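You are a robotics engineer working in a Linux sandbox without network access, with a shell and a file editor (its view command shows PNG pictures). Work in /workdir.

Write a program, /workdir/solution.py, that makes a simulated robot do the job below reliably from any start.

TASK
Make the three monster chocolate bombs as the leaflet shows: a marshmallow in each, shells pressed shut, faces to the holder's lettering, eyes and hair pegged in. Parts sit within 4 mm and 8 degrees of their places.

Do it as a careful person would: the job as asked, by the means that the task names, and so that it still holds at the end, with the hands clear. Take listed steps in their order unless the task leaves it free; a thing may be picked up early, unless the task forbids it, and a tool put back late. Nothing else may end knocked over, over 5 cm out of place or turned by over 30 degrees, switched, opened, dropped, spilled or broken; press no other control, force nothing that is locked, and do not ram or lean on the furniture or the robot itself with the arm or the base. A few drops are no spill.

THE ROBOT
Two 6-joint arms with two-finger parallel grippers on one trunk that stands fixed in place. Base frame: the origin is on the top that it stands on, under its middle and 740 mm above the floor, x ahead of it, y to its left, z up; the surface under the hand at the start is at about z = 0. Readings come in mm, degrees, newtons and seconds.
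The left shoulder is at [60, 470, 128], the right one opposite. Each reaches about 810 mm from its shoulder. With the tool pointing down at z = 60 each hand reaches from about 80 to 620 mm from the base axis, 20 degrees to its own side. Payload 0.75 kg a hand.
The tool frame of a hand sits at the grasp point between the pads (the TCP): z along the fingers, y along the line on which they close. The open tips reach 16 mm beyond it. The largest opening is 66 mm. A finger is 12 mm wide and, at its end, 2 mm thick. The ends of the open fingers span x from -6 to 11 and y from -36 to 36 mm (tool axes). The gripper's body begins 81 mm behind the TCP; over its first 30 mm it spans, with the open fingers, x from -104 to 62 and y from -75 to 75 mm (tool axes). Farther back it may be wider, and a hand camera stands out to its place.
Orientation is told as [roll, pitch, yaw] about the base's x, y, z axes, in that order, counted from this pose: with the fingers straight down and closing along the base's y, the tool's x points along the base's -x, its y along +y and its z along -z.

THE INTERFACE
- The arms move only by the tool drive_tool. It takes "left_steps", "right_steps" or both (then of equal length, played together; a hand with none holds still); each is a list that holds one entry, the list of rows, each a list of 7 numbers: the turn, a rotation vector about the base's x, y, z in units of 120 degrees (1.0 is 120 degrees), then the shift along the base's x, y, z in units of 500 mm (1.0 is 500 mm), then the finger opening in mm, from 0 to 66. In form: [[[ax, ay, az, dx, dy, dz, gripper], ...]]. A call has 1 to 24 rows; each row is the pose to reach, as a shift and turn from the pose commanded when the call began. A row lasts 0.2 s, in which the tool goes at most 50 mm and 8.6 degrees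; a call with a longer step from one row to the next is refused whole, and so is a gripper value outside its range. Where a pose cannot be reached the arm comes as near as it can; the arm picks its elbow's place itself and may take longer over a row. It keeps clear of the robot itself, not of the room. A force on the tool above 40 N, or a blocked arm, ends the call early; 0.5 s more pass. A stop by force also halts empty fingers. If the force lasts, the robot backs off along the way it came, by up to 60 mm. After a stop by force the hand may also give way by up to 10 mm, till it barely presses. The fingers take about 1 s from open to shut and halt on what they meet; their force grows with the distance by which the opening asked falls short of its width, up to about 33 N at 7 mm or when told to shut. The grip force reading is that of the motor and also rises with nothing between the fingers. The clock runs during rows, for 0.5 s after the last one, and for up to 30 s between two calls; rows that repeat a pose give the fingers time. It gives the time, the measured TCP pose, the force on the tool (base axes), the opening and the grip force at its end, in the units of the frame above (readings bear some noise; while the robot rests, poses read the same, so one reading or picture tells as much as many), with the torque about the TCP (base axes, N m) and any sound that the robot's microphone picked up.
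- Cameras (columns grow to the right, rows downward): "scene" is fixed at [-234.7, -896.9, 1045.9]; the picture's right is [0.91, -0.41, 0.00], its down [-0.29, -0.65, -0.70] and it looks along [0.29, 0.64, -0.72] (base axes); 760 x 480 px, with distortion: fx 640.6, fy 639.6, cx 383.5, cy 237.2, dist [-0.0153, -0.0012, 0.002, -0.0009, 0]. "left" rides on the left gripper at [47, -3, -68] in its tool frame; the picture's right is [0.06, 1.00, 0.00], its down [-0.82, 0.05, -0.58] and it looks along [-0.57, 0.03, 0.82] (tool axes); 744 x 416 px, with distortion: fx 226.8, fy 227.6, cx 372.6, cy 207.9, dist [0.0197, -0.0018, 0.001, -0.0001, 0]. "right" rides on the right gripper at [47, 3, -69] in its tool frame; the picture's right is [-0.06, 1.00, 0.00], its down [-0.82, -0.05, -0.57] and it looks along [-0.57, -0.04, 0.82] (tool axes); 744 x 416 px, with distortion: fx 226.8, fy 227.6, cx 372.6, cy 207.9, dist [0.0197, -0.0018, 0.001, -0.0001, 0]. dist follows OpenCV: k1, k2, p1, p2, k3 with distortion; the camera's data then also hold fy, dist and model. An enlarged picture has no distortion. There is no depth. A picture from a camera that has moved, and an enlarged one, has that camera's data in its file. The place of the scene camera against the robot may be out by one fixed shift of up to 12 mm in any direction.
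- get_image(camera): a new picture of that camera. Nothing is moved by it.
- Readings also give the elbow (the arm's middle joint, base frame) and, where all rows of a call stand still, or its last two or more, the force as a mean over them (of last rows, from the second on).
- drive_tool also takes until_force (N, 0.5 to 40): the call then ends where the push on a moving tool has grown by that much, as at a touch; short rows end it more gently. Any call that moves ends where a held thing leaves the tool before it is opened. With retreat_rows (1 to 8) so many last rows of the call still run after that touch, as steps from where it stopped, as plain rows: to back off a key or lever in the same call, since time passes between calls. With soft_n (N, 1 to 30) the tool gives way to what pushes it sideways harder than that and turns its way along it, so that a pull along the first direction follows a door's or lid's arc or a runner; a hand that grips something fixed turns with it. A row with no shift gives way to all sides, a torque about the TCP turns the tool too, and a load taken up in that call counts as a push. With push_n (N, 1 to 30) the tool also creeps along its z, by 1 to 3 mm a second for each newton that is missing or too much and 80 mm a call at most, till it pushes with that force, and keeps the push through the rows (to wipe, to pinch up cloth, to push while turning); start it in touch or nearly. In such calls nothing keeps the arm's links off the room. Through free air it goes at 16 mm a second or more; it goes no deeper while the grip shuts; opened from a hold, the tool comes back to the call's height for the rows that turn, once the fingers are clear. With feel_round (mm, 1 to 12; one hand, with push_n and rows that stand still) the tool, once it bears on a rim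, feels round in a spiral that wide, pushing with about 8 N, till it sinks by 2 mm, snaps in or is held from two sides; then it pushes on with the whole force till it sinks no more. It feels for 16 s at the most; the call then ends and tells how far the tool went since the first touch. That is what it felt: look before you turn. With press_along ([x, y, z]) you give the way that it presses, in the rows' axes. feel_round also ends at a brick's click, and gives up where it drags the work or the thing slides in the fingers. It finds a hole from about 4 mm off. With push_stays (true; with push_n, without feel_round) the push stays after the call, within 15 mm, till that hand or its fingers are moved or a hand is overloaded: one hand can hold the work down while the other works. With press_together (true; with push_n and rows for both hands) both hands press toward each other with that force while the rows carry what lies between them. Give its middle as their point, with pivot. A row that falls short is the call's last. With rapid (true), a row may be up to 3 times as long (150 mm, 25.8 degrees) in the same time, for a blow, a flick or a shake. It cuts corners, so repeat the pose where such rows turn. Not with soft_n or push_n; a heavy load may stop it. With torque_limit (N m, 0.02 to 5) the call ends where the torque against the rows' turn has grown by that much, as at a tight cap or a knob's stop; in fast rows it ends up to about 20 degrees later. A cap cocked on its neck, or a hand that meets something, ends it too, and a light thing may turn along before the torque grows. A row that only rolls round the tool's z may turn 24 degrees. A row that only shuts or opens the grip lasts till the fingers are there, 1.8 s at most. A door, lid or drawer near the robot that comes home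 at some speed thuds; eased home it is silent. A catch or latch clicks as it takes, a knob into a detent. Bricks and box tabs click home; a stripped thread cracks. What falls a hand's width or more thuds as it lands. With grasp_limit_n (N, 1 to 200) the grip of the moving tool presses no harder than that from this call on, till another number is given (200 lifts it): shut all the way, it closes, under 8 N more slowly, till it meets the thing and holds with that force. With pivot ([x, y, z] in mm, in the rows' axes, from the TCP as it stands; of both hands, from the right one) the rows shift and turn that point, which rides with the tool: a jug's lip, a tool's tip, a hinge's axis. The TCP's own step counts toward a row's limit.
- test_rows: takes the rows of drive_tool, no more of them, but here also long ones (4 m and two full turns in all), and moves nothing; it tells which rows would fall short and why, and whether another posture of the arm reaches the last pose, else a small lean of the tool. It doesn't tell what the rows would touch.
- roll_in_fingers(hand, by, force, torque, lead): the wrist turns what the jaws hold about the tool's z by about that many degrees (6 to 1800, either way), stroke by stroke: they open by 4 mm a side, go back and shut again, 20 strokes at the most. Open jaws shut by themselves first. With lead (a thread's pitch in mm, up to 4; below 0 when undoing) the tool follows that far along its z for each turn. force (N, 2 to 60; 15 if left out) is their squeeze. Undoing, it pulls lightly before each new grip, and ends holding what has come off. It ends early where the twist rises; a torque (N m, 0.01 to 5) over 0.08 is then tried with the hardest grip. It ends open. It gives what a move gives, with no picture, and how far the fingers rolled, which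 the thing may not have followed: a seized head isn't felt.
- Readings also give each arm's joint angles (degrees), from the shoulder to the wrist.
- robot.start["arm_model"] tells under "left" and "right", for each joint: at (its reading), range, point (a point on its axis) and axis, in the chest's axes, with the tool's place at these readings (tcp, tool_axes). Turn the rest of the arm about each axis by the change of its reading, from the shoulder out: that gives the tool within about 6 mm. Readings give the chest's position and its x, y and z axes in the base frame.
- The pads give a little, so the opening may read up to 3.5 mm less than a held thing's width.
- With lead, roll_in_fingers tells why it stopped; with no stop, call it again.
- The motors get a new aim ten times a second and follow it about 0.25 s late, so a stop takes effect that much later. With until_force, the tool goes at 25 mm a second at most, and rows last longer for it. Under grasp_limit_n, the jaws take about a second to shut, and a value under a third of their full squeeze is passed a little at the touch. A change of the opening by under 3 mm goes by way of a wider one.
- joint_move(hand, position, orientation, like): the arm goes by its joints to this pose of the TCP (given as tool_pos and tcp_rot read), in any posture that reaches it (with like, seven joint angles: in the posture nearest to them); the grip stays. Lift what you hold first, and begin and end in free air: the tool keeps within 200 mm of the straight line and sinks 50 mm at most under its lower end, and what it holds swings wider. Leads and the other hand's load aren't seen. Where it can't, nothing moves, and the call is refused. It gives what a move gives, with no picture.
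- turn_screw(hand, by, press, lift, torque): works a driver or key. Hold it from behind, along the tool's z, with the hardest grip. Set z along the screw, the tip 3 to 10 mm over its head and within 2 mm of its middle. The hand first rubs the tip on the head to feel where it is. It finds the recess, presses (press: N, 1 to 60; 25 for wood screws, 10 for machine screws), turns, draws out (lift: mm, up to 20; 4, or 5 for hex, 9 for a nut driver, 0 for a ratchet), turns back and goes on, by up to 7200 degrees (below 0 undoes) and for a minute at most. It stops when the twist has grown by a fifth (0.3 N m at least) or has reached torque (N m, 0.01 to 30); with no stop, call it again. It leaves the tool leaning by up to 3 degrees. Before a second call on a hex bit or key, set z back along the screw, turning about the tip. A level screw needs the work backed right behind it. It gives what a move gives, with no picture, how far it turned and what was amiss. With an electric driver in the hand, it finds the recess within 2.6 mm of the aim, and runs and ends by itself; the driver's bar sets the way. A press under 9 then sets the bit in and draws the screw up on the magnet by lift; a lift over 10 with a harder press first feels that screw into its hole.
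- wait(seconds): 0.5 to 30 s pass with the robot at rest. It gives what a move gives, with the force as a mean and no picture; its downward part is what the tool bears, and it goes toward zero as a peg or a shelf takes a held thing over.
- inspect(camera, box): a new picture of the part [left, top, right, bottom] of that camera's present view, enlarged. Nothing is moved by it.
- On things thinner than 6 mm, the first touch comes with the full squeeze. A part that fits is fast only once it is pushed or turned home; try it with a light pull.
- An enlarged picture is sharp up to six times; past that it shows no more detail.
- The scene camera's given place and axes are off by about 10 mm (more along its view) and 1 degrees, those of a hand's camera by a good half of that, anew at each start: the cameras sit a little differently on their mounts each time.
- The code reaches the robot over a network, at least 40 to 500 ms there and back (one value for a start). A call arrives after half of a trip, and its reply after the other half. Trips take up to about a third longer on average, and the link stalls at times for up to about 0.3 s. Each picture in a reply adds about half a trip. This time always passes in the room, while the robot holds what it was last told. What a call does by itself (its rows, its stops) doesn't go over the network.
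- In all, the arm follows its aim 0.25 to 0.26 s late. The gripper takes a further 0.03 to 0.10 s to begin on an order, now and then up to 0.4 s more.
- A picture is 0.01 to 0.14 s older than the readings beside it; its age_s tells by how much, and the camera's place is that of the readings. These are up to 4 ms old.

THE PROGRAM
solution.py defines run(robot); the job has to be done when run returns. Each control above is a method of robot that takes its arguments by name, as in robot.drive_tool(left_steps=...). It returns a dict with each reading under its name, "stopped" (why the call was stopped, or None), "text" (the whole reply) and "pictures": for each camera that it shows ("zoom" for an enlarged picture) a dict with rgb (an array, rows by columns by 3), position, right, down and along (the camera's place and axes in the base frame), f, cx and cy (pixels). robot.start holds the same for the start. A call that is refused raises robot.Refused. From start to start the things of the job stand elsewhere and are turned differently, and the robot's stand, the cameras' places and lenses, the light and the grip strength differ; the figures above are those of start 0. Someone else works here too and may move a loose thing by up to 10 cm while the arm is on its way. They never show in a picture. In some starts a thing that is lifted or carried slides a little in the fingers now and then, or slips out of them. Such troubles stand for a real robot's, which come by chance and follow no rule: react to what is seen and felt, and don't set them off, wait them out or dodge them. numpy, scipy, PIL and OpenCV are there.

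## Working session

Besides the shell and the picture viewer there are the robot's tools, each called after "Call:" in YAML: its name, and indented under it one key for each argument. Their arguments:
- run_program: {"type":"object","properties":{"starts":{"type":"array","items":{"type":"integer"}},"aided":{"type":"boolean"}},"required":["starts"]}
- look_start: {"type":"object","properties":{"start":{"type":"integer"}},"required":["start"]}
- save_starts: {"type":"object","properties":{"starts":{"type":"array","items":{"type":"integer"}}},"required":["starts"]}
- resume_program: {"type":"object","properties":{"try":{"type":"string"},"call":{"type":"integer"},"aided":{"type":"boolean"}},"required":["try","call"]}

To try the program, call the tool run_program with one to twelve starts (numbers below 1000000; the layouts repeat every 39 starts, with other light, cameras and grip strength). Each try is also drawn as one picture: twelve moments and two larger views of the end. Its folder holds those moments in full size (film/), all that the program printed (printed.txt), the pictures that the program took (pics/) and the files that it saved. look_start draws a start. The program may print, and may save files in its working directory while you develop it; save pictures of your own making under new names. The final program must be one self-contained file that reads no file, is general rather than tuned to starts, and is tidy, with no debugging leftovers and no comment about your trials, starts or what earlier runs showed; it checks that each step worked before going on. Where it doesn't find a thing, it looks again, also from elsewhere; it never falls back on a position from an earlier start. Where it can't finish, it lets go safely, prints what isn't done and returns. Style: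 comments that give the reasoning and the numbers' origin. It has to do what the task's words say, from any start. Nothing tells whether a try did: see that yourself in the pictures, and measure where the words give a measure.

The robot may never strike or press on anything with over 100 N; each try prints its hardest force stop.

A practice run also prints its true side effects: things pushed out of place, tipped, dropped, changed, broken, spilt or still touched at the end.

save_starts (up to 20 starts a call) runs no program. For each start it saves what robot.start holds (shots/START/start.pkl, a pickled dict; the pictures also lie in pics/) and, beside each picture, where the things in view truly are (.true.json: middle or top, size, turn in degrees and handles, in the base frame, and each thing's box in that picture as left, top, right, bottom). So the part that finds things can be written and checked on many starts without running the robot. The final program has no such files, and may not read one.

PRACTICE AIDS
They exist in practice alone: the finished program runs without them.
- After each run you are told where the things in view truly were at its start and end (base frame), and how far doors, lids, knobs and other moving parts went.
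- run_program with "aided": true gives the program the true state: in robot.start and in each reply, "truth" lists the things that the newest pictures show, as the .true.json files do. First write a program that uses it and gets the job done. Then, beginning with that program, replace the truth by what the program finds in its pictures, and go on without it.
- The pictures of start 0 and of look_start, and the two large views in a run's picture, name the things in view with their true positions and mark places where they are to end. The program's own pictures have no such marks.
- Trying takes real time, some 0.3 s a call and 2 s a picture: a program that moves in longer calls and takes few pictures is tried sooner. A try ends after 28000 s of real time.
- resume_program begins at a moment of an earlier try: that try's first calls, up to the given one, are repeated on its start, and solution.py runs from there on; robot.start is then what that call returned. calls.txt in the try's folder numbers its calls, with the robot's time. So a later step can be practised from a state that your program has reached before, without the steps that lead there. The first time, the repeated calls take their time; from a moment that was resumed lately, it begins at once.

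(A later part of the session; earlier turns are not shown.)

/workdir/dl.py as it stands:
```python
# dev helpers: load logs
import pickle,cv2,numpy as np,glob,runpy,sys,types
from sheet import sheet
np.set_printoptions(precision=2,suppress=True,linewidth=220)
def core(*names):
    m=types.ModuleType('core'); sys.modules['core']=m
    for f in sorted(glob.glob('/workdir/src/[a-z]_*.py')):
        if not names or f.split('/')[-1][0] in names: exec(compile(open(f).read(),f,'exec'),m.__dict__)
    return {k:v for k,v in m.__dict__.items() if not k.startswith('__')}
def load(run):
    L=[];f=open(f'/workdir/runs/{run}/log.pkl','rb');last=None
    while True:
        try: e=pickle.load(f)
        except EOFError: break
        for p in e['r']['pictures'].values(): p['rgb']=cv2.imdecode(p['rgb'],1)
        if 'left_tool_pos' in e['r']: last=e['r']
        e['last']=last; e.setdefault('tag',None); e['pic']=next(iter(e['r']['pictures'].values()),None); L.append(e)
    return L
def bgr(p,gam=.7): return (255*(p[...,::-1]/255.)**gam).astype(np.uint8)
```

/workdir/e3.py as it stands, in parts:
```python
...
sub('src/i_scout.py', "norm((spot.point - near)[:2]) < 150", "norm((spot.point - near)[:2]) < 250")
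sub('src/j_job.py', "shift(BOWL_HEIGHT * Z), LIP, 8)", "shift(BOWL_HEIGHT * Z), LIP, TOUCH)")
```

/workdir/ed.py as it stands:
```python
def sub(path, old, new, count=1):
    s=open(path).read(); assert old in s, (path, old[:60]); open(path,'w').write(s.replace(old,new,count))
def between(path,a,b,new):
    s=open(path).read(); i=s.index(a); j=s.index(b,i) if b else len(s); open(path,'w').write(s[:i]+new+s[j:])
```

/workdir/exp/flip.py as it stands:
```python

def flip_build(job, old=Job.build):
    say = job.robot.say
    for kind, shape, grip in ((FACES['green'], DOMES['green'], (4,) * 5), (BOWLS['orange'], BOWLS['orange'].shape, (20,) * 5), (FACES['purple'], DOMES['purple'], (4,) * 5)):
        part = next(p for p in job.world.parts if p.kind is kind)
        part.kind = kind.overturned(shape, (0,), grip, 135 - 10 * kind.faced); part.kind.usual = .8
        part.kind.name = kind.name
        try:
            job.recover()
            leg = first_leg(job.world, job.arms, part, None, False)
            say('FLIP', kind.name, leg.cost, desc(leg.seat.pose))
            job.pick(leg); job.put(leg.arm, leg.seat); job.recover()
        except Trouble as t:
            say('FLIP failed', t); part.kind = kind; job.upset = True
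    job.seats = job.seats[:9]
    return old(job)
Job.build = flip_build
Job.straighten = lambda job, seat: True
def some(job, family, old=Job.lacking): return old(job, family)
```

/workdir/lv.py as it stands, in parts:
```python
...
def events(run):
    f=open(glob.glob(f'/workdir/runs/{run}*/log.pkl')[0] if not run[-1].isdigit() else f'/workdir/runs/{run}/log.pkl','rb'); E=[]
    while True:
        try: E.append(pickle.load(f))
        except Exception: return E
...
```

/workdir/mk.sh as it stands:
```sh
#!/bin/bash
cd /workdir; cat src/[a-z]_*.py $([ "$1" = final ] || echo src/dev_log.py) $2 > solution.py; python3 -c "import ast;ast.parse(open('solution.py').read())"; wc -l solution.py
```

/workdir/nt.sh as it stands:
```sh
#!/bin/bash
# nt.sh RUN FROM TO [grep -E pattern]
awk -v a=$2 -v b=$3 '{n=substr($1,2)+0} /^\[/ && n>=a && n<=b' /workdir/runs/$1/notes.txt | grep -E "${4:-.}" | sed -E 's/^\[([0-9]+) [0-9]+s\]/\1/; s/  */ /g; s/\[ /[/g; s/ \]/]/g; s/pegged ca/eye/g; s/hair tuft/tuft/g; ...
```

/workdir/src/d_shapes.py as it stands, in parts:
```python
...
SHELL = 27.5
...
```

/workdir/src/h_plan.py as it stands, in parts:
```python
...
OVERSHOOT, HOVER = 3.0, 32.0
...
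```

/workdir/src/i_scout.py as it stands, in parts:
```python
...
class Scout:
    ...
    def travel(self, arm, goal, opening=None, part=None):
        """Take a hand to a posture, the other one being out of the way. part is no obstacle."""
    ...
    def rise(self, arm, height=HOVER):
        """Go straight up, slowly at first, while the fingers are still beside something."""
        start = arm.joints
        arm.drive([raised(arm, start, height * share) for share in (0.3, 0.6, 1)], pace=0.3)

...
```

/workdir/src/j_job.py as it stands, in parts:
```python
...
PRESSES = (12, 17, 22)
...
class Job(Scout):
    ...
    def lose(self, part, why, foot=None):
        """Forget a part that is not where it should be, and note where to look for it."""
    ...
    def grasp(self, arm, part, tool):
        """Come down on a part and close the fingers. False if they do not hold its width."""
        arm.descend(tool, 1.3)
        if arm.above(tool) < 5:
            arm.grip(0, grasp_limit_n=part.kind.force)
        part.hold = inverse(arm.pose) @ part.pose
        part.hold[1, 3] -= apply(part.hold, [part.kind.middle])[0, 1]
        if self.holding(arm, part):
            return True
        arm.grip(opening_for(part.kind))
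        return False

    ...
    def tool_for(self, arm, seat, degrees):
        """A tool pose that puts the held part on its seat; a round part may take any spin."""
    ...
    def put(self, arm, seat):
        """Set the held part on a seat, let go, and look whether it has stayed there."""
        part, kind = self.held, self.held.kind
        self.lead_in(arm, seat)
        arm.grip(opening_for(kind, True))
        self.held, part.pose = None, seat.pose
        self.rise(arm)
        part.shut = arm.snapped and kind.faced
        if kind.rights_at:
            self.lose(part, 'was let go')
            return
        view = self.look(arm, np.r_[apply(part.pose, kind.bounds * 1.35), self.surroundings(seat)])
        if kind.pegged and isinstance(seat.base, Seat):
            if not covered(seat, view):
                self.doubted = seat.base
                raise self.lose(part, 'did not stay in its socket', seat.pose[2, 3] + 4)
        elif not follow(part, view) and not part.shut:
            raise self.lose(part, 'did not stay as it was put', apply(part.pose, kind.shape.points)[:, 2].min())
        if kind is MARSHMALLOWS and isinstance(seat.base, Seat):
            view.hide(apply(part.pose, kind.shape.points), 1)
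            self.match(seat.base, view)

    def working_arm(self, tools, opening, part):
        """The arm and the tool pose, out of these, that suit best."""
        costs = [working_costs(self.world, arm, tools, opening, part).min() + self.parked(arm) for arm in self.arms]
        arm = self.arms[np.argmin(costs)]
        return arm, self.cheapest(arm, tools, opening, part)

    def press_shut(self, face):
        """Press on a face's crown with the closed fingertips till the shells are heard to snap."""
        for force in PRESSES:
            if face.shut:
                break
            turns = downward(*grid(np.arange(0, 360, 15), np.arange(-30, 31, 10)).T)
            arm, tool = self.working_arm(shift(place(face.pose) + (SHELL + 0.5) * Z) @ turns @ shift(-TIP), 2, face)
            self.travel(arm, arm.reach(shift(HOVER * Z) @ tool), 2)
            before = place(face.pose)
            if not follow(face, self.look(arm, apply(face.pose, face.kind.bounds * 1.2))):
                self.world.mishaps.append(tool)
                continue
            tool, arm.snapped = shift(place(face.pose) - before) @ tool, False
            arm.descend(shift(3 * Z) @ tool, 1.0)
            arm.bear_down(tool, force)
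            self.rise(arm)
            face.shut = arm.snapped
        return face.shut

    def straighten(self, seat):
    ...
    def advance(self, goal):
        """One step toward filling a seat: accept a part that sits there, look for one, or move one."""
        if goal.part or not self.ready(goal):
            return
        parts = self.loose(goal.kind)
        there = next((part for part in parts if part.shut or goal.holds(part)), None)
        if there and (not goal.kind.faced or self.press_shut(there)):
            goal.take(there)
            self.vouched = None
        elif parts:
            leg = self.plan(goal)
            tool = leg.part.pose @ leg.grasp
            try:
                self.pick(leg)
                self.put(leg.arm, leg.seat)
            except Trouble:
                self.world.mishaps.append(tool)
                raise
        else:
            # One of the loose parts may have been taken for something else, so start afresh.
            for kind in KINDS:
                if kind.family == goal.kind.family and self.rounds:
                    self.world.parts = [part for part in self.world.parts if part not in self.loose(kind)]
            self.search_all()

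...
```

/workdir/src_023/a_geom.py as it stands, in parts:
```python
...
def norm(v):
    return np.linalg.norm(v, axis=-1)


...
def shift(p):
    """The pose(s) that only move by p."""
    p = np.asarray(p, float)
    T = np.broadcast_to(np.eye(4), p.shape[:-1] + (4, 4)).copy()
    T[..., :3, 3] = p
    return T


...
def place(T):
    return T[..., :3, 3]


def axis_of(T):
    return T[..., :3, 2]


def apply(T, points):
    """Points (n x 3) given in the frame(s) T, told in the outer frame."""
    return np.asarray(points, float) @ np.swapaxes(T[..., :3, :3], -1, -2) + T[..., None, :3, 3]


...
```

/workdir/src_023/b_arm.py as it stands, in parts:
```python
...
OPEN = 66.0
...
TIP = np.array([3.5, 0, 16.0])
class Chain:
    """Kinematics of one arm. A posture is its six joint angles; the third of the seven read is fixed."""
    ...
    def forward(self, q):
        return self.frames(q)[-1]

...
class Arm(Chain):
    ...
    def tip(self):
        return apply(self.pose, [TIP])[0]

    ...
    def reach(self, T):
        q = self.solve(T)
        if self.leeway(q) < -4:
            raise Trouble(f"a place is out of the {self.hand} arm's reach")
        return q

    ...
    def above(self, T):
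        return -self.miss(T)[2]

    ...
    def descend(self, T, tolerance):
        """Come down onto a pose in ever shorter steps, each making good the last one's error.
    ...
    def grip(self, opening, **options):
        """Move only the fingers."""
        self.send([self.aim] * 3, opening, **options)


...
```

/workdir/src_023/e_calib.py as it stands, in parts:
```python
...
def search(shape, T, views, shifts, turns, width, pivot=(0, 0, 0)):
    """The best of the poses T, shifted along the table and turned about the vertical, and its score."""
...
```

```bash
cd /workdir; W=190 ./nt.sh 025_start21 226 260 'PLAN|TROUBLE|STOP|hold|follow|grip|descend'; W=190 ./nt.sh 025_start21 356 372 'PLAN|TROUBLE|STOP|hold|follow|grip|descend';  W=190 ./nt.sh 025_start23 409 450 'PLAN|TROUBLE|STOP|hold|follow|grip|descend'; W=190 ./nt.sh 023_start6 640 655 'PLAN|TROUBLE|STOP|hold|follow|grip|descend|base'; python3 lv.py 025_start21 230 237 258 
```

```text
227 follow gB 0.88 ok moved [-0.1 -0.9 0.5 -0.6 -0.2 0] [289.4 91.2 26.8] tilt 0.6@107 yaw 180
227 PLAN oB [153 208 23] tilt 178 cost 8.8 left lean 45 via [257 214.5 33.5] tilt 75.0@-135 yaw -135 2.9s
229 follow oB 1 ok moved [-0.6 -0.4 0.2 1 -0.3 0] [151.7 208.1 34.5] tilt 178.2@9 yaw 178
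232 descend 3 miss [-0.1 0.2 0.9] rot 0 F [1 -0 2]
233 grip 52.9
237 hold oB 0.56 BAD gap 52.9 first 0.44 moved [-1.7 -1.7 -3 -8 8 -0.1] [228.6 186.8 55.6] tilt 64.0@-135 yaw -64
237 TROUBLE the oB^ is not in the fingers as it was
238 grip 52.7
244 descend 3 miss [0.3 0.3 -0.2] rot 0.3 F [-0 2 1]
248 PLAN oB [152 208 22] tilt 177 cost 8.6 left lean 45 via [257 214.5 33.5] tilt 75.0@-135 yaw -135 2.8s
250 follow oB 1 ok moved [-0.6 -0.5 0.6 0.3 -0.6 0] [150.8 207.2 34.6] tilt 176.7@-7 yaw -178
253 descend 3 miss [0 0.5 -0.7] rot 0.9 F [1 -1 2]
254 grip 53.0
258 hold oB 0.57 BAD gap 53 first 0.41 moved [-2 -2.1 -2.9 -7.3 7 0.1] [224.7 181.1 57.5] tilt 64.9@-136 yaw 127
258 TROUBLE the oB^ is not in the fingers as it was
259 grip 53.0
356 PLAN oB [151 208 22] tilt 177 cost 9.9 left lean 36 via [163 206.6 33.5] tilt 75.0@0 yaw 0 3.3s
358 follow oB 0.98 ok moved [-0.1 0.6 1 -2.1 0.2 -0.1] [150.8 208.9 34.9] tilt 176.2@-52 yaw 176
361 descend 3 miss [-0 0.6 0.8] rot 0.1 F [-0 -0 2]
362 grip 52.9
366 hold oB 0.77 ok gap 52.9 first 0.77 moved [3.7 0.1 -0.2 -0.2 -3.1 -0.4] [213.8 196.6 58.9] tilt 72.3@0 yaw -76
369 descend 3 miss [-0.4 -0.4 -1.2] rot 0.5 F [0 1 4]
411 PLAN pF [398 37 29] tilt 179 cost 9.8 left lean 53 via [428.9 364.3 35.1] tilt 57.0@-90 yaw -90 4.3s
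413 follow pF 0.95 ok moved [-0.2 -0.2 0.5 1.9 -0.4 -0] [397.4 36.5 40.6] tilt 178.8@88 yaw 173
416 descend 3 miss [-0 0.9 -0.6] rot 0.4 F [2 -0 2]
417 grip 54.0
421 hold pF 0.8 ok gap 54 moved [0.4 -1.4 -0.8 2 -0.3 0.1] [426.8 310 60.3] tilt 59.7@-91 yaw 6
421 TROUBLE the hand finds no room for its work on the pF^
422 grip 54.0
428 descend 3 miss [0.1 0.4 -0] rot 0.4 F [2 1 2]
432 PLAN pF [398 35 29] tilt 179 cost 11 right lean 53 via [398.4 -354.4 35.1] tilt 57.0@90 yaw 90 4.7s
435 follow pF 0.96 ok moved [-0.2 -0.4 0.3 -0.9 -1.1 0] [398.3 34.8 40.7] tilt 179.0@-76 yaw 172
439 descend 4 miss [0.2 -0.4 1.3] rot 0.5 F [1 0 1]
440 grip 52.5
444 hold pF 0.86 ok gap 52.4 moved [-0.6 0.3 -0.9 -0.2 -0.3 0.5] [395.7 -296.1 61.2] tilt 57.6@91 yaw 14
447 descend 3 miss [0.2 -0.2 -0.9] rot 0.3 F [-2 -0 2]
640 PLAN tuft [144 -70 23] tilt 0 cost 0.1 left lean 7 to goal [306.4 8.9 69.9] tilt 0.5@94 yaw -180 1.6s
643 follow tuft 0.69 ok moved [-0.2 -0.1 -0.7 0.1 0.1 0] [144.2 -69.7 11.4] tilt 0.4@-91 yaw 21
647 descend 4 miss [-0.2 -0.1 5.1] rot 1.7 F [1 -3 1]
648 grip 13.1
651 hold tuft 0.74 ok gap 13.1 moved [0.8 -0.1 0.2 0.2 -1 0.1] [323.7 7.3 110.1] tilt 5.1@111 yaw -44
651 base oF 0.81 ok moved [-0.7 -0.5 -2.6 -0.1 0.5 0.2] [292.5 8.2 47.9] tilt 0.5@12 yaw -180
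651 TROUBLE the hand finds no room for its work on the tuft
652 grip 13.1
```

View /workdir/v/s1.png

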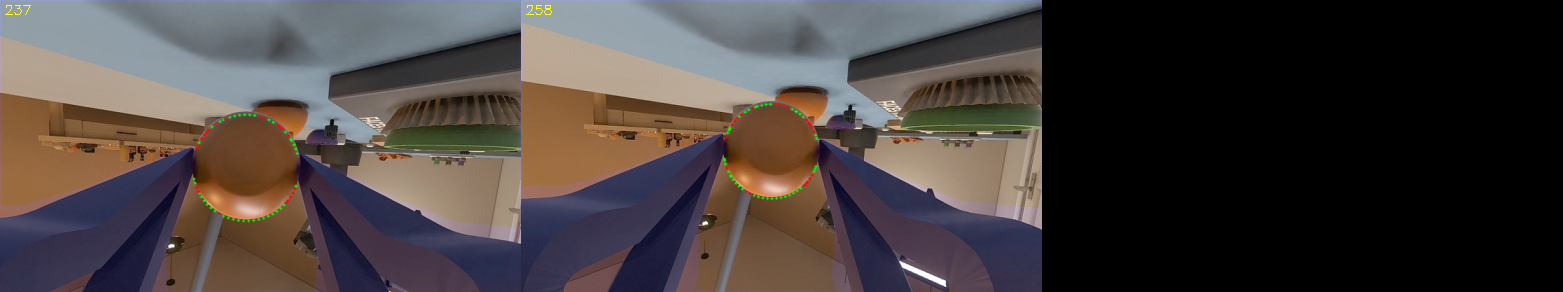

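```bash
cd /workdir; python3 - <<'E'
from ed import *
f='src/j_job.py'
sub(f,"""        if kind.rights_at:
            self.lose(part, 'was let go')
            return
""","")
sub(f,"""    def working_arm(self""",'''    def tip_over(self, arm, seat):
        """Let an overturned shell go where it can fall upright; it then has to be found anew."""
        part = self.held
        tool = self.tool_for(arm, seat, 100)
        self.travel(arm, arm.reach(shift(HOVER * Z) @ tool), part=part)
        arm.descend(tool, 3)
        arm.grip(OPEN)
        self.rise(arm)
        # It rolls on by about its radius, the way that its axis swings.
        part.pose = shift(place(seat.pose) - SHELL * axis_of(seat.pose) * [1, 1, 0])
        self.lose(part, 'was let go')

    def working_arm(self''')
sub(f,"""                self.put(leg.arm, leg.seat)
""","""                (self.tip_over if leg.part.kind.rights_at else self.put)(leg.arm, leg.seat)
""")
sub('exp/flip.py',"job.put(leg.arm","job.tip_over(leg.arm")
E
cat > t49.py <<'E'
import re,glob,numpy as np
R=[]
for d in sorted(glob.glob('runs/02[2-9]_*')+glob.glob('runs/03*')):
    try: L=open(d+'/notes.txt').read().split('\n')
    except: continue
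    for i,l in enumerate(L):
        m=re.search(r'\[(\d+) .*descend (\d+) miss \[(.*?)\] rot ([\d.]+) F \[(.*?)\](.*)',l)
        if m:
            v=np.array(m.group(3).split(),float); R.append(v)
            if abs(v[2])>2.5 or np.linalg.norm(v[:2])>1.8: print(d[5:],m.group(1),m.group(2),v,m.group(5),m.group(6),'|',re.sub(r'\[\d+ \d+s\] *','',L[i+1])[:24])
R=np.array(R); print(len(R),np.percentile(R[:,2],[1,5,25,50,75,95,99]))
E
python3 t49.py
```

```text
022_start2 412 3 [-0.1  0.5  5. ]  4.  6. -1.  | bear 6.0 miss [0.1 1.7 0
022_start3 369 7 [ 0.2 -1.3  2.6] -1.  2.  1.  | bear 6.0 miss [ 0.7 -0.3
022_start38 533 3 [-0.2  0.2  3. ] 2. 3. 1.  | bear 6.0 miss [-0.3 -1.5
022_start38 561 7 [-0.   1.7  2.8]  0. -1.  2.  | bear 6.0 miss [-0.   0.7
022_start38 608 4 [-0.1 -0.3  4.8] 1. 8. 0.  | bear 6.0 miss [-0.6 -1. 
022_start38 633 7 [0.3 0.  2.6]  0. -2.  2.  | bear 6.0 miss [0.  0.  0
022_start6 167 3 [-0.1  0.9 -3. ]  2. -3.  1.  | truth orange bo[291.   7
023_start13 373 4 [0.2 0.2 4. ] 4. 8. 1.  | bear 6.0 miss [-0.  -1. 
023_start36 227 5 [0.1 0.1 3.1] -2. -0.  0.  | grip 20.8
023_start36 263 5 [ 0.3 -0.3  2.6] -1.  3.  0.  | grip 21.0
023_start36 589 7 [-1.1 -1.8  1.5]  5.  4. -0.  | bear 6.0 miss [0.7 0.7 2
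023_start36 660 7 [2.  0.7 2.5] -1. -1. -1.  | bear 6.0 miss [0.7 0.3 2
023_start36 719 4 [-0.2 -0.7  3.1] -0.  0.  1.  | grip 53.9
023_start36 905 4 [ 0.4 -0.6  2.6] -0.  0.  2.  | TEXT ['heard: snap']
023_start38 300 3 [-0.1 -0.5  4.3]  3. -9.  1.  | bear 6.0 miss [ 0.9 -0.3
023_start38 317 7 [-0.1  0.9 -5. ] -1.  2.  0.  | TEXT ['heard: snap']
023_start38 390 4 [ 0.1  0.3 -2.7]  2.  6. -1.  | bear 6.0 miss [0.5 0.9 1
023_start38 509 8 [0.4 0.4 3.1] -0. -0.  1.  | bear 6.0 miss [-0.4  0.4
023_start38 642 6 [-0.2  0.4  4.3] -1.  5.  0.  | grip 53.2
023_start6 531 2 [0.3 0.1 5.2]  4. -9.  4.  | bear 6.0 miss [ 0.9 -0.3
023_start6 631 4 [0.3 0.4 3.1] -2. -4. -1.  | bear 6.0 miss [ 0.5 -0.2
023_start6 647 4 [-0.2 -0.1  5.1]  1. -3.  1.  | grip 13.1
023_start6 675 3 [0.  0.3 3.1] 6. 9. 0.  | bear 6.0 miss [-1.1  0.4
025_start23 340 4 [ 0.2 -0.2 -2.7]  1. -1.  1.  | truth
444 [-2.271 -1.2   -0.4    0.1    0.7    2.2    4.3  ]
```

```bash
cd /workdir; cat > t50.py <<'E'
from lv import *
for run,ends in (('023_start6',(531,647,675)),('022_start2',(412,)),('023_start38',(300,317,642)),('022_start38',(608,)),('023_start13',(373,)),('023_start36',(227,))):
    E=events(run)
    for end in ends:
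        print('==',run,end)
        for e in E:
            if e['what'] in('drive','nudge') and end-7<=e['n']<=end:
                if e['what']=='nudge': print(e['n'],'nudge',e['miss'],e['moved']); continue
                c=Chain(e['hand']); tip=lambda q: apply(c.forward(q),[TIP])[0]
                print(e['n'],e['pace'],'goal',tip(e['goal']).round(1),'err',(tip(e['read'])-tip(e['goal'])).round(1),'dq',(e['goal']-e['before'][0]).round(1),'qerr',(e['read']-e['goal']).round(2),'F',e['force'].round(0))
E
python3 t50.py | cut -c1-200
```

```text
== 023_start6 531
525 0.3 goal [240.7 285.4  45. ] err [-1.4  1.6 -0.7] dq [-0.  -4.7 -2.9 -0.6  7.6  0.9] qerr [-0.11 -0.25  0.42  0.09 -0.1  -0.6 ] F [ 1.  1. -3.]
528 0.7 goal [262.2 -56.6  77.3] err [5.3 1.4 2. ] dq [  28.5   52.   -82.4   -9.3   27.6 -256.8] qerr [-1.43  1.78 -3.87  2.36  3.56 -2.51] F [ 2. -1.  3.]
530 0.45 goal [292.  -78.2  65. ] err [ 2.7 -0.1  2.7] dq [ -1.3   9.1 -14.1  -0.5   3.8  -0.9] qerr [-0.43  1.67 -3.78  0.52  2.68 -1.25] F [-2.  1.  0.]
531 0.12 goal [292.  -78.1  56.9] err [-0.4 -0.1 -9.8] dq [ 0.  -1.8  5.5  0.7 -4.3  0.8] qerr [-0.03  1.09 -0.29  0.16 -0.09 -0.27] F [ 4. -9.  4.]
== 023_start6 647
641 1.0 goal [ 285.3 -471.   204.1] err [-2.1  3.2 -0.9] dq [ -61.4  -47.5   37.7    1.7    8.3 -125. ] qerr [ 1.02  0.08  0.12 -0.23  0.46  1.08] F [3. 0. 2.]
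642 1.0 goal [144.8 -70.4  51.3] err [-11.7   5.2  -4.7] dq [ 81.   65.9 -56.9   3.6  -8.8 141.1] qerr [ 2.67  0.32  0.15 -4.01  1.49  3.49] F [0. 3. 1.]
644 0.45 goal [144.5 -70.4  31.2] err [-1.8 -1.6  0.8] dq [-2.7  0.9  1.6  4.2 -4.3 -3.8] qerr [ 0.67  0.25 -0.65 -1.22  0.4   1.6 ] F [ 0. -2.  3.]
645 0.12 goal [144.4 -70.6  23.5] err [-0.3 -0.8  0.8] dq [ 0.   0.2  1.3 -0.5 -1.6 -0.4] qerr [ 0.03  0.11 -0.38  0.05  0.27 -0.03] F [-0. -2.  2.]
646 0.12 goal [144.3 -70.6  19. ] err [ 1.3  1.1 -4.3] dq [ 0.   0.2  0.7 -0.1 -0.9  0. ] qerr [-0.01  0.36  0.16 -0.4  -0.18 -0.04] F [ 1. -2.  2.]
647 nudge [-1.32 -1.09  4.26] [-1.14 -1.01 -0.81]
== 023_start6 675
668 0.12 goal [ 156.7 -258.1   20.7] err [-0.8  0.2  0.1] dq [ 0.   0.5  0.6 -0.1 -1.3  0. ] qerr [ 0.02 -0.26  0.28  0.31 -0.35 -0.5 ] F [0. 0. 2.]
670 0.3 goal [ 155.8 -258.5   52.3] err [-0.5 -0.8  1.4] dq [-0.  -4.9 -3.3 -1.   8.2  1.5] qerr [ 0.02 -0.3  -0.08 -0.07  0.47 -0.22] F [-0.  1. -3.]
671 0.7 goal [328.7   6.2 109.5] err [-2.   1.8  5.3] dq [  -2.3   70.1 -113.7   -0.    52.5  -66.8] qerr [ 0.31  1.94 -4.77  0.02  3.08  1.4 ] F [-5. -8. -1.]
673 0.45 goal [305.3   7.6  98.3] err [ 1.6 -1.8 -9.2] dq [  1.2  -7.4  17.4   1.5 -10.1  -1.2] qerr [-0.2   0.8   0.34 -0.13 -0.22 -0.03] F [5. 9. 0.]
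674 0.12 goal [305.3   7.6  85.8] err [-0.8 -0.3 -2.6] dq [ 0.  -0.9  2.3  0.6 -2.2  0. ] qerr [ 0.04 -0.01  0.53  0.03 -0.34 -0.3 ] F [6. 9. 1.]
675 nudge [0.81 0.35 2.61] [ 0.77  0.06 -0.52]
== 022_start2 412
405 nudge [-1.37  0.52  0.74] [-1.66  0.64 -0.22]
407 0.3 goal [ 203.3 -132.2   50.4] err [-1.   0.5  0.6] dq [ 0.  -3.4 -2.5  0.1  5.9 -0.1] qerr [ 0.12  0.12 -0.31  0.1   0.46  0.11] F [-0.  0. -3.]
408 0.7 goal [326.9  11.  109. ] err [-4.7  1.5  3.1] dq [ -6.8  33.7 -65.8   0.6  31.9  50.6] qerr [ 0.35 -0.47  0.27  0.4   0.04 -0.22] F [-4. -6. -2.]
410 0.45 goal [330.3  -9.3  99.2] err [-1.6  1.2 -9.8] dq [-2.6 -5.1 11.5  1.8 -7.3 -1.5] qerr [ 0.16  1.07 -0.03  0.15 -0.18  0.07] F [4. 7. 1.]
411 0.12 goal [330.3  -9.3  86.5] err [-0.3  1.   1.8] dq [ 0.   0.   0.5 -0.5 -0.6  0. ] qerr [-0.02 -0.01 -0.33  0.28  0.19 -0.1 ] F [1. 3. 1.]
412 0.12 goal [330.3  -9.3  86.7] err [ 0.1 -0.5 -5.1] dq [ 0.  -0.8  1.7 -0.2 -1.6  0. ] qerr [-0.    0.56 -0.04 -0.08  0.02  0.  ] F [ 4.  6. -1.]
== 023_start38 300
293 0.12 goal [258.6 399.5  13.4] err [-0.4 -0.2  0.7] dq [ 0.   1.   0.3  0.5 -0.8 -0.8] qerr [-0.08 -0.08  0.01  0.04  0.23  0.24] F [ 2. -1.  2.]
295 0.3 goal [258.1 399.9  45.1] err [-0.9  0.1  1. ] dq [ 0.  -6.5 -2.2 -3.2  6.4  6.6] qerr [-0.01 -0.58  0.2  -0.12  0.02  0.84] F [-0.  0. -4.]
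296 0.7 goal [265.5 -89.6  76.5] err [1.3 0.5 3.8] dq [  86.6   67.1 -121.4  -44.1   29.1  168.8] qerr [ 0.01  1.89 -4.46 -0.43  2.87 -0.27] F [-3.  8. -1.]
298 0.45 goal [245.6 -75.3  64.6] err [ -1.6   3.9 -11. ] dq [  1.4 -12.4  26.9   0.6 -15.2  -0.2] qerr [ 0.03  0.17  1.73  0.03 -0.81  0.46] F [ 2. -5. -0.]
299 0.12 goal [245.6 -75.2  52.1] err [0.8 0.9 0.3] dq [ 0.   0.   0.4 -0.1 -1.5  0. ] qerr [ 0.04  0.   -0.04 -0.38  0.21  0.1 ] F [ 2. -6.  0.]
300 nudge [-0.79 -0.9  -0.21] [-0.72 -0.42 -4.56]
== 023_start38 317
311 0.45 goal [244.  -73.2  91.5] err [-0.6  0.2  0.6] dq [ 0.  -0.1  3.5  0.2 -3.2  0.1] qerr [ 0.05 -0.39  0.62 -0.01 -0.46  0.37] F [ 2. -8.  2.]
312 0.12 goal [244.  -73.2  83.4] err [ 0.3 -0.4  0.5] dq [ 0.   0.   1.7 -0.2 -1.8  0. ] qerr [ 0.02 -0.16  0.23 -0.12 -0.34  0.2 ] F [ 4. -9.  1.]
313 0.12 goal [243.5 -72.6  83.7] err [-0.8  0.7 -1.4] dq [0.  0.  0.  0.2 0.3 0. ] qerr [-0.   -0.02  0.27  0.14 -0.04 -0.1 ] F [ 2. -5. -0.]
314 0.12 goal [244.  -73.1  79. ] err [ 0.4 -1.5  4.1] dq [ 0.   0.4  0.  -0.2 -0.5  0. ] qerr [ 0.02 -0.4   0.02 -0.05 -0.36 -0.1 ] F [ 0. -4.  1.]
315 nudge [-0.37  1.5  -4.12] [ 0.2   3.03 -0.39]
316 nudge [-0.56 -1.53 -3.73] [-0.78 -0.53  1.14]
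317 nudge [ 0.22 -1.   -4.87] [ 0.35 -1.92  0.14]
== 023_start38 642
635 1.0 goal [244.8 -75.   77.7] err [-0.3 -2.4 -3.4] dq [  0.7  -5.3  26.3  -1.8 -20.7   6.5] qerr [ 0.04  0.77 -0.77  0.16  0.11 -0.16] F [  4. -10.   0.]
637 0.45 goal [245.1 -75.6  58. ] err [-1.1  0.5 -0.6] dq [ 0.3 -0.2  3.7 -1.3 -3.8  0.8] qerr [ 0.17  0.08 -0.04 -0.22  0.27  0.47] F [-2.  8. -0.]
638 0.12 goal [245.  -75.6  50.1] err [ 0.4 -1.3  4.3] dq [ 0.   0.3  0.9 -0.4 -1.5  0. ] qerr [ 0.   -0.37 -0.09 -0.03 -0.11  0.  ] F [ 0. -3.  2.]
639 0.12 goal [245.  -75.6  45.6] err [ 0.4 -1.9  1.5] dq [ 0.   0.6  0.5 -0.  -0.5  0. ] qerr [-0.01 -0.04 -0.15  0.02 -0.31  0.  ] F [ 1. -2.  2.]
640 0.12 goal [245.  -75.6  45.6] err [-0.3  2.2 -2.8] dq [ 0.   0.   0.2 -0.   0.2  0. ] qerr [ 0.04  0.06  0.39 -0.17  0.08  0.  ] F [0. 2. 1.]
641 nudge [ 0.36 -2.16  2.9 ] [ 0.19 -0.38 -1.63]
642 nudge [ 0.17 -1.78  4.53] [ 0.34 -2.14  0.21]
== 022_start38 608
602 0.3 goal [  84.  -220.6   51.3] err [ 1.6 -1.3  0.5] dq [ 0.  -4.4 -3.  -0.   7.4  0. ] qerr [ 0.01 -0.31  0.18 -0.57  0.07  0.06] F [ 1. -0. -2.]
603 0.7 goal [185.7  60.5 111.3] err [2.3 1.5 3. ] dq [ -6.9  53.6 -90.8   0.6  36.9 -62.2] qerr [-0.01  0.5  -1.5  -0.5   0.78  0.12] F [-2. -6. -1.]
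605 0.45 goal [187.9  40.7  98.9] err [  1.2  -0.3 -10.2] dq [-1.2 -7.2 15.8  1.7 -9.5 -3.6] qerr [ 0.01  1.17 -0.12 -0.36 -0.06  0.01] F [ 0.  4. -0.]
606 0.12 goal [187.9  40.6  86.4] err [ 0.6  0.6 -1.6] dq [ 0.  -0.9  2.   0.3 -2.1  0. ] qerr [-0.03  0.49 -0.55 -0.05  0.35  0.  ] F [2. 8. 2.]
607 nudge [-0.58 -0.58  1.6 ] [-0.83 -2.56 -2.96]
608 nudge [0.25 1.99 4.56] [ 0.31  2.25 -0.2 ]
== 023_start13 373
367 0.3 goal [ 185.5 -334.1   53.5] err [-1.  -0.4  1.1] dq [ 0.  -4.7 -2.9 -0.   7.6  0.1] qerr [ 0.08 -0.58  0.25  0.04  0.02  0.06] F [ 0. -1. -2.]
368 0.7 goal [245.2  85.5 112.3] err [ 1.  -1.3  4.9] dq [ 21.6  55.4 -92.9  11.1  14.2 124.9] qerr [-0.28 -0.43 -0.08  0.37  0.37 -0.28] F [-3. -7. -2.]
370 0.45 goal [232.4 110.4 102. ] err [-0.9 -0.1  5. ] dq [  3.1   7.  -10.5  -2.6   2.6   7.6] qerr [-0.04 -0.65  0.38  0.32 -0.12 -0.36] F [2. 7. 2.]
371 0.12 goal [232.4 110.3  94. ] err [-0.2 -0.4 -2.3] dq [ 0.   0.   2.4 -0.2 -2.1  0. ] qerr [ 0.01  0.01  0.4  -0.   -0.24  0.  ] F [2. 4. 2.]
372 0.12 goal [232.5 110.3  89.5] err [0.2 0.8 1.4] dq [ 0.   0.   0.4 -0.  -0.5  0. ] qerr [ 0.   -0.   -0.24  0.01 -0.02  0.  ] F [2. 6. 2.]
373 0.12 goal [232.5 110.3  89.5] err [-0.2 -0.2 -4. ] dq [ 0.   0.   0.2 -0.   0.   0. ] qerr [ 0.01  0.02  0.72  0.02 -0.58  0.  ] F [4. 8. 1.]
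== 023_start36 227
221 1.0 goal [ 442.  -346.3   55.6] err [-0.7  1.5 -0.1] dq [-32.9 -14.3  27.5  -1.4 -14.5  16.5] qerr [ 0.26 -0.15  0.23 -0.05 -0.28  0.34] F [ 4.  1. -0.]
223 0.45 goal [ 441.7 -347.4   36.9] err [ 1.4 -0.1  4.2] dq [-0.3  1.5  1.7  0.  -3.3 -0.4] qerr [-0.1  -0.47 -0.2   0.08  0.19  0.02] F [1. 1. 2.]
224 0.12 goal [ 441.8 -347.6   28.9] err [ 0.2 -0.2  0.2] dq [-0.   1.2  0.8  0.2 -1.6  0. ] qerr [-0.04 -0.25  0.35  0.03 -0.51 -0.1 ] F [1. 0. 1.]
225 0.12 goal [ 441.9 -347.6   24.4] err [-1.6  0.1 -1.8] dq [ 0.   0.7  0.   0.1 -0.3  0. ] qerr [0.   0.23 0.03 0.14 0.25 0.2 ] F [-1. -1.  1.]
226 nudge [1.65 0.01 1.74] [ 0.29 -0.34 -0.96]
227 nudge [1.36 0.35 2.69] [ 1.27  0.29 -0.45]
```

```bash
cd /workdir; python3 - <<'E'
from ed import *
f='src/j_job.py'
sub(f,"""        arm.descend(tool, 1.3)
        if arm.above(tool) < 5:
""","""        arm.descend(tool, 1.3)
        if arm.above(tool) < -2.5:
            # A joint has broken free of its friction and let the hand sink too deep.
            arm.descend(tool, 1.3)
        if arm.above(tool) < 5:
""")
sub(f,"""            face.shut = arm.snapped
        return face.shut
""","""            # Shells that sit flush after the hardest press have snapped unheard.
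            face.shut = arm.snapped or (force == PRESSES[-1] and place(face.pose)[2] < place(seat.pose)[2] + 1.5)
        return face.shut
""")
sub(f,"def press_shut(self, face):","def press_shut(self, face, seat):")
sub(f,"self.press_shut(there)","self.press_shut(there, goal)")
E
./mk.sh
```

```text
2167 solution.py
```

Call:
run_program:
  starts: [1,5,7,12,14,16]
  aided: true

```text
start 1: the program ran to its end; ended at 1402 s after 712 calls; force stops 0; side effects: none; picture: runs/026_start1/film.png
truly, at the start (base frame, mm): case holder middle [328.0, 23.0, 26.0], turned 18.0 degrees; green bottom shell middle [122.0, 154.0, 18.0], turned -110.0 degrees; large marshmallow middle [491.0, -230.0, 10.0], turned 41.0 degrees; pegged candy eye middle [184.0, -222.0, 21.0], turned 175.0 degrees; pegged candy eye middle [328.0, -335.0, 21.0], turned -85.0 degrees; hair tuft middle [366.0, -90.0, 24.0], turned 80.0 degrees; orange bottom shell middle [314.0, 292.0, 24.0], turned -34.0 degrees; large marshmallow middle [274.0, -116.0, 22.0], turned -154.0 degrees; pegged candy eye middle [455.0, -172.0, 21.0], turned 120.0 degrees; pegged candy eye middle [350.0, -154.0, 21.0], turned 13.0 degrees; hair tuft middle [149.0, -249.0, 24.0], turned 58.0 degrees; purple bottom shell middle [301.0, 391.0, 24.0], turned 13.0 degrees; large marshmallow middle [459.0, -352.0, 22.0], turned -52.0 degrees; pegged candy eye middle [156.0, 10.0, 21.0], turned -53.0 degrees; pegged candy eye middle [203.0, -365.0, 21.0], turned 46.0 degrees; hair tuft middle [146.0, -136.0, 24.0], turned 63.0 degrees
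truly, at the end (base frame, mm): case holder middle [328.0, 23.0, 26.0], turned 18.0 degrees; green bottom shell middle [246.0, -3.0, 38.0], turned -110.0 degrees; pegged candy eye middle [319.0, 15.0, 78.0], turned -113.0 degrees; pegged candy eye middle [337.0, 20.0, 78.0], turned -148.0 degrees; hair tuft middle [241.0, 10.0, 81.0], turned 133.0 degrees; orange bottom shell middle [327.0, 22.0, 38.0], turned -35.0 degrees; pegged candy eye middle [238.0, -10.0, 78.0], turned 6.0 degrees; pegged candy eye middle [256.0, -3.0, 78.0], turned -85.0 degrees; hair tuft middle [323.0, 35.0, 81.0], turned -126.0 degrees; purple bottom shell middle [408.0, 48.0, 38.0], turned 13.0 degrees; pegged candy eye middle [418.0, 48.0, 78.0], turned -70.0 degrees; pegged candy eye middle [400.0, 42.0, 78.0], turned 167.0 degrees; hair tuft middle [403.0, 61.0, 81.0], turned 92.0 degrees; green face shell middle [246.0, -3.0, 60.0], turned 19.0 degrees; orange face shell middle [327.0, 22.0, 60.0], turned 18.0 degrees; purple face shell middle [408.0, 48.0, 60.0], turned 19.0 degrees
All three bombs are made.
VERDICT off (87.9, 'marsh') tilt 0 yaws [3, -2, 1] unseen 0 troubles 1

start 5: the program ran to its end; ended at 1090 s after 653 calls; force stops 0; side effects: none; picture: runs/026_start5/film.png
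truly, at the start (base frame, mm): case holder middle [290.0, 8.0, 26.0], turned -90.0 degrees; green bottom shell middle [181.0, 285.0, 24.0], turned 159.0 degrees; large marshmallow middle [204.0, -7.0, 22.0], turned -67.0 degrees; pegged candy eye middle [191.0, 71.0, 21.0], turned -88.0 degrees; pegged candy eye middle [194.0, -310.0, 21.0], turned 32.0 degrees; hair tuft middle [406.0, -275.0, 24.0], turned 43.0 degrees; orange bottom shell middle [430.0, 239.0, 24.0], turned -64.0 degrees; large marshmallow middle [421.0, -48.0, 22.0], turned -40.0 degrees; pegged candy eye middle [321.0, -336.0, 21.0], turned -62.0 degrees; pegged candy eye middle [136.0, -130.0, 21.0], turned -105.0 degrees; hair tuft middle [195.0, -119.0, 24.0], turned 9.0 degrees; purple bottom shell middle [148.0, 135.0, 24.0], turned 85.0 degrees; large marshmallow middle [374.0, -152.0, 22.0], turned 132.0 degrees; pegged candy eye middle [412.0, -365.0, 21.0], turned -120.0 degrees; pegged candy eye middle [126.0, -221.0, 9.0], turned -147.0 degrees; hair tuft middle [65.0, -272.0, 7.0], turned 83.0 degrees
truly, at the end (base frame, mm): case holder middle [290.0, 8.0, 26.0], turned -90.0 degrees; green bottom shell middle [289.0, 95.0, 38.0], turned 163.0 degrees; large marshmallow middle [288.0, 93.0, 45.0], turned -62.0 degrees; pegged candy eye middle [285.0, 86.0, 78.0], turned -45.0 degrees; pegged candy eye middle [287.0, -87.0, 78.0], turned 103.0 degrees; hair tuft middle [305.0, 9.0, 81.0], turned -68.0 degrees; orange bottom shell middle [291.0, 9.0, 38.0], turned -71.0 degrees; large marshmallow middle [290.0, -78.0, 45.0], turned -27.0 degrees; pegged candy eye middle [288.0, 19.0, 78.0], turned -45.0 degrees; pegged candy eye middle [285.0, 104.0, 78.0], turned -96.0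 degrees; hair tuft middle [302.0, 95.0, 81.0], turned -133.0 degrees; purple bottom shell middle [290.0, -77.0, 38.0], turned -168.0 degrees; pegged candy eye middle [286.0, -68.0, 78.0], turned -116.0 degrees; pegged candy eye middle [288.0, 0.0, 78.0], turned 99.0 degrees; hair tuft middle [304.0, -77.0, 81.0], turned -64.0 degrees; green face shell middle [289.0, 95.0, 60.0], turned -91.0 degrees
All three bombs are made.
VERDICT off (2.7, 'eye') tilt 0 yaws [0, -1, 2] unseen 0 troubles 0

start 7: the program ran to its end; ended at 952 s after 504 calls; force stops 0; side effects: mb hair green is still touched; picture: runs/026_start7/film.png
truly, at the start (base frame, mm): case holder middle [220.0, 100.0, 26.0], turned 5.0 degrees; green bottom shell middle [493.0, 321.0, 12.0], turned 125.0 degrees; large marshmallow middle [434.0, -89.0, 22.0], turned -126.0 degrees; pegged candy eye middle [263.0, -348.0, 21.0], turned -99.0 degrees; pegged candy eye middle [374.0, -315.0, 21.0], turned -75.0 degrees; hair tuft middle [297.0, -312.0, 24.0], turned 76.0 degrees; orange bottom shell middle [243.0, 305.0, 24.0], turned -175.0 degrees; large marshmallow middle [426.0, -250.0, 22.0], turned -54.0 degrees; pegged candy eye middle [208.0, -94.0, 21.0], turned -62.0 degrees; pegged candy eye middle [203.0, -350.0, 21.0], turned -102.0 degrees; hair tuft middle [197.0, -165.0, 24.0], turned 109.0 degrees; purple bottom shell middle [262.0, -109.0, 24.0], turned 9.0 degrees; large marshmallow middle [405.0, 17.0, 22.0], turned -24.0 degrees; pegged candy eye middle [480.0, -261.0, 9.0], turned 78.0 degrees; hair tuft middle [388.0, -20.0, 24.0], turned 9.0 degrees; green face shell middle [350.0, 350.0, 29.0], turned 156.0 degrees
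truly, at the end (base frame, mm): case holder middle [220.0, 100.0, 26.0], turned 5.0 degrees; green bottom shell middle [134.0, 93.0, 38.0], turned 121.0 degrees; pegged candy eye middle [143.0, 90.0, 78.0], turned -103.0 degrees; pegged candy eye middle [231.0, 97.0, 78.0], turned -40.0 degrees; hair tuft middle [134.0, 116.0, 119.0], turned 77.0 degrees; orange bottom shell middle [221.0, 101.0, 38.0], turned 177.0 degrees; pegged candy eye middle [297.0, 103.0, 78.0], turned -35.0 degrees; pegged candy eye middle [212.0, 97.0, 78.0], turned 55.0 degrees; hair tuft middle [197.0, -165.0, 24.0], turned 109.0 degrees; purple bottom shell middle [307.0, 107.0, 38.0], turned 6.0 degrees; large marshmallow middle [307.0, 106.0, 45.0], turned -27.0 degrees; pegged candy eye middle [125.0, 88.0, 78.0], turned 87.0 degrees; pegged candy eye middle [316.0, 102.0, 78.0], turned -100.0 degrees; hair tuft middle [388.0, -20.0, 24.0], turned 9.0 degrees; green face shell middle [134.0, 93.0, 60.0], turned 2.0 degrees; orange face shell middle [221.0, 101.0, 60.0], turned -2.0 degrees
solution.py:444: RuntimeWarning: invalid value encountered in cast
  outline = cv2.convexHull(np.clip(self.project(points), -9999, 9999).astype(np.int32))
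  r = _umath_linalg.det(a, signature=signature)
CRASH rgence
    raise LinAlgError("SVD did not converge")
numpy.linalg.LinAlgError: SVD did not converge

VERDICT off (173.6, 'tuft') tilt 1 yaws [-2, 34, -80] unseen 0 troubles 1

start 12: the program ran to its end; ended at 1106 s after 616 calls; force stops 0; side effects: none; picture: runs/026_start12/film.png
truly, at the start (base frame, mm): case holder middle [340.0, 8.0, 26.0], turned -90.0 degrees; green bottom shell middle [220.0, 312.0, 24.0], turned 162.0 degrees; large marshmallow middle [160.0, -275.0, 11.0], turned 90.0 degrees; pegged candy eye middle [244.0, -231.0, 21.0], turned 170.0 degrees; pegged candy eye middle [422.0, 23.0, 21.0], turned 31.0 degrees; hair tuft middle [265.0, -123.0, 24.0], turned -89.0 degrees; orange bottom shell middle [427.0, 229.0, 24.0], turned 83.0 degrees; large marshmallow middle [223.0, -353.0, 22.0], turned -76.0 degrees; pegged candy eye middle [210.0, -177.0, 21.0], turned 117.0 degrees; pegged candy eye middle [488.0, -40.0, 21.0], turned -42.0 degrees; hair tuft middle [238.0, 8.0, 24.0], turned 105.0 degrees; purple bottom shell middle [244.0, -60.0, 24.0], turned 81.0 degrees; large marshmallow middle [495.0, -356.0, 22.0], turned -21.0 degrees; pegged candy eye middle [218.0, -318.0, 21.0], turned 101.0 degrees; pegged candy eye middle [238.0, -155.0, 21.0], turned 143.0 degrees; hair tuft middle [397.0, -381.0, 24.0], turned 90.0 degrees
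truly, at the end (base frame, mm): case holder middle [340.0, 8.0, 26.0], turned -90.0 degrees; green bottom shell middle [339.0, 92.0, 38.0], turned 165.0 degrees; pegged candy eye middle [335.0, -87.0, 78.0], turned 55.0 degrees; pegged candy eye middle [335.0, 82.0, 78.0], turned 93.0 degrees; hair tuft middle [352.0, 7.0, 81.0], turned -38.0 degrees; orange bottom shell middle [338.0, 8.0, 38.0], turned 86.0 degrees; pegged candy eye middle [335.0, -2.0, 78.0], turned -150.0 degrees; pegged candy eye middle [334.0, 101.0, 78.0], turned -26.0 degrees; hair tuft middle [352.0, 92.0, 81.0], turned 141.0 degrees; purple bottom shell middle [339.0, -77.0, 38.0], turned 83.0 degrees; pegged candy eye middle [335.0, 17.0, 78.0], turned 94.0 degrees; pegged candy eye middle [335.0, -68.0, 78.0], turned 34.0 degrees; hair tuft middle [352.0, -77.0, 81.0], turned -179.0 degrees; green face shell middle [339.0, 92.0, 60.0], turned -88.0 degrees; orange face shell middle [338.0, 8.0, 60.0], turned -90.0 degrees; purple face shell middle [339.0, -77.0, 60.0], turned -90.0 degrees
All three bombs are made.
VERDICT off (3.6, 'marsh') tilt 0 yaws [2, -1, 1] unseen 0 troubles 0

start 14: the program ran to its end; ended at 448 s after 256 calls; force stops 0; side effects: none; picture: runs/026_start14/film.png
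truly, at the start (base frame, mm): case holder middle [290.0, 8.0, 26.0], turned -90.0 degrees; green bottom shell middle [388.0, 2.0, 24.0], turned 98.0 degrees; large marshmallow middle [210.0, -144.0, 22.0], turned -51.0 degrees; pegged candy eye middle [421.0, -363.0, 21.0], turned -112.0 degrees; pegged candy eye middle [239.0, -324.0, 21.0], turned 150.0 degrees; hair tuft middle [62.0, -72.0, 8.0], turned 71.0 degrees; orange bottom shell middle [459.0, 329.0, 24.0], turned -167.0 degrees; large marshmallow middle [187.0, -290.0, 22.0], turned -109.0 degrees; pegged candy eye middle [209.0, 33.0, 21.0], turned -78.0 degrees; pegged candy eye middle [344.0, -317.0, 21.0], turned -127.0 degrees; hair tuft middle [296.0, -323.0, 19.0], turned -180.0 degrees; purple bottom shell middle [106.0, 122.0, 12.0], turned 145.0 degrees; large marshmallow middle [490.0, -262.0, 11.0], turned -89.0 degrees; pegged candy eye middle [420.0, -111.0, 21.0], turned -117.0 degrees; pegged candy eye middle [349.0, -413.0, 7.0], turned -180.0 degrees; hair tuft middle [170.0, -177.0, 24.0], turned 102.0 degrees
truly, at the end (base frame, mm): case holder middle [290.0, 8.0, 26.0], turned -90.0 degrees; green bottom shell middle [290.0, 91.0, 38.0], turned 95.0 degrees; large marshmallow middle [289.0, 92.0, 45.0], turned 94.0 degrees; pegged candy eye middle [421.0, -363.0, 21.0], turned -112.0 degrees; pegged candy eye middle [239.0, -324.0, 21.0], turned 150.0 degrees; hair tuft middle [62.0, -72.0, 8.0], turned 71.0 degrees; orange bottom shell middle [290.0, 7.0, 38.0], turned -170.0 degrees; large marshmallow middle [289.0, 5.0, 45.0], turned -115.0 degrees; pegged candy eye middle [209.0, 33.0, 21.0], turned -78.0 degrees; pegged candy eye middle [344.0, -317.0, 21.0], turned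 -127.0 degrees; hair tuft middle [296.0, -323.0, 19.0], turned -180.0 degrees; purple bottom shell middle [290.0, -76.0, 38.0], turned 157.0 degrees; large marshmallow middle [490.0, -262.0, 11.0], turned -89.0 degrees; pegged candy eye middle [420.0, -111.0, 21.0], turned -117.0 degrees; pegged candy eye middle [349.0, -413.0, 7.0], turned -180.0 degrees; hair tuft middle [170.0, -177.0, 24.0], turned 102.0 degrees
CRASH nd s.troubles < 10, 'dev limit'
           ^^^^^^^^^^^^^^^^^^^^^^^^^^^^^^
AssertionError: dev limit

VERDICT off (301.2, 'tuft') tilt 90 yaws [-72, -50, -40] unseen 0 troubles 10

start 16: the program ran to its end; ended at 1107 s after 637 calls; force stops 0; side effects: none; picture: runs/026_start16/film.png
truly, at the start (base frame, mm): case holder middle [290.0, 8.0, 26.0], turned -90.0 degrees; green bottom shell middle [400.0, -97.0, 24.0], turned -58.0 degrees; large marshmallow middle [397.0, -377.0, 22.0], turned -163.0 degrees; pegged candy eye middle [370.0, -244.0, 21.0], turned -124.0 degrees; pegged candy eye middle [357.0, -351.0, 21.0], turned 139.0 degrees; hair tuft middle [176.0, -63.0, 24.0], turned 49.0 degrees; orange bottom shell middle [105.0, 244.0, 12.0], turned 102.0 degrees; large marshmallow middle [439.0, -362.0, 22.0], turned 140.0 degrees; pegged candy eye middle [112.0, -63.0, 9.0], turned 11.0 degrees; pegged candy eye middle [213.0, 30.0, 21.0], turned 110.0 degrees; hair tuft middle [143.0, -150.0, 24.0], turned 160.0 degrees; purple bottom shell middle [141.0, 150.0, 24.0], turned -161.0 degrees; large marshmallow middle [454.0, -160.0, 22.0], turned 178.0 degrees; pegged candy eye middle [404.0, -271.0, 21.0], turned -143.0 degrees; pegged candy eye middle [97.0, -11.0, 9.0], turned 45.0 degrees; hair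 tuft middle [200.0, -320.0, 24.0], turned -153.0 degrees
truly, at the end (base frame, mm): case holder middle [290.0, 8.0, 26.0], turned -90.0 degrees; green bottom shell middle [291.0, 94.0, 38.0], turned -19.0 degrees; pegged candy eye middle [285.0, -67.0, 78.0], turned -157.0 degrees; pegged candy eye middle [286.0, 19.0, 78.0], turned 113.0 degrees; hair tuft middle [305.0, 94.0, 81.0], turned 86.0 degrees; orange bottom shell middle [290.0, 9.0, 38.0], turned 103.0 degrees; pegged candy eye middle [286.0, 85.0, 78.0], turned 53.0 degrees; pegged candy eye middle [287.0, 104.0, 78.0], turned 115.0 degrees; hair tuft middle [304.0, 10.0, 81.0], turned -171.0 degrees; purple bottom shell middle [289.0, -76.0, 38.0], turned -107.0 degrees; pegged candy eye middle [286.0, 0.0, 78.0], turned 11.0 degrees; pegged candy eye middle [285.0, -85.0, 78.0], turned -13.0 degrees; hair tuft middle [303.0, -76.0, 81.0], turned 178.0 degrees; green face shell middle [291.0, 94.0, 60.0], turned -92.0 degrees; orange face shell middle [290.0, 9.0, 60.0], turned -90.0 degrees; purple face shell middle [289.0, -76.0, 60.0], turned -90.0 degrees
All three bombs are made.
VERDICT off (86.0, 'marsh') tilt 0 yaws [-2, 1, 0] unseen 0 troubles 0
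```

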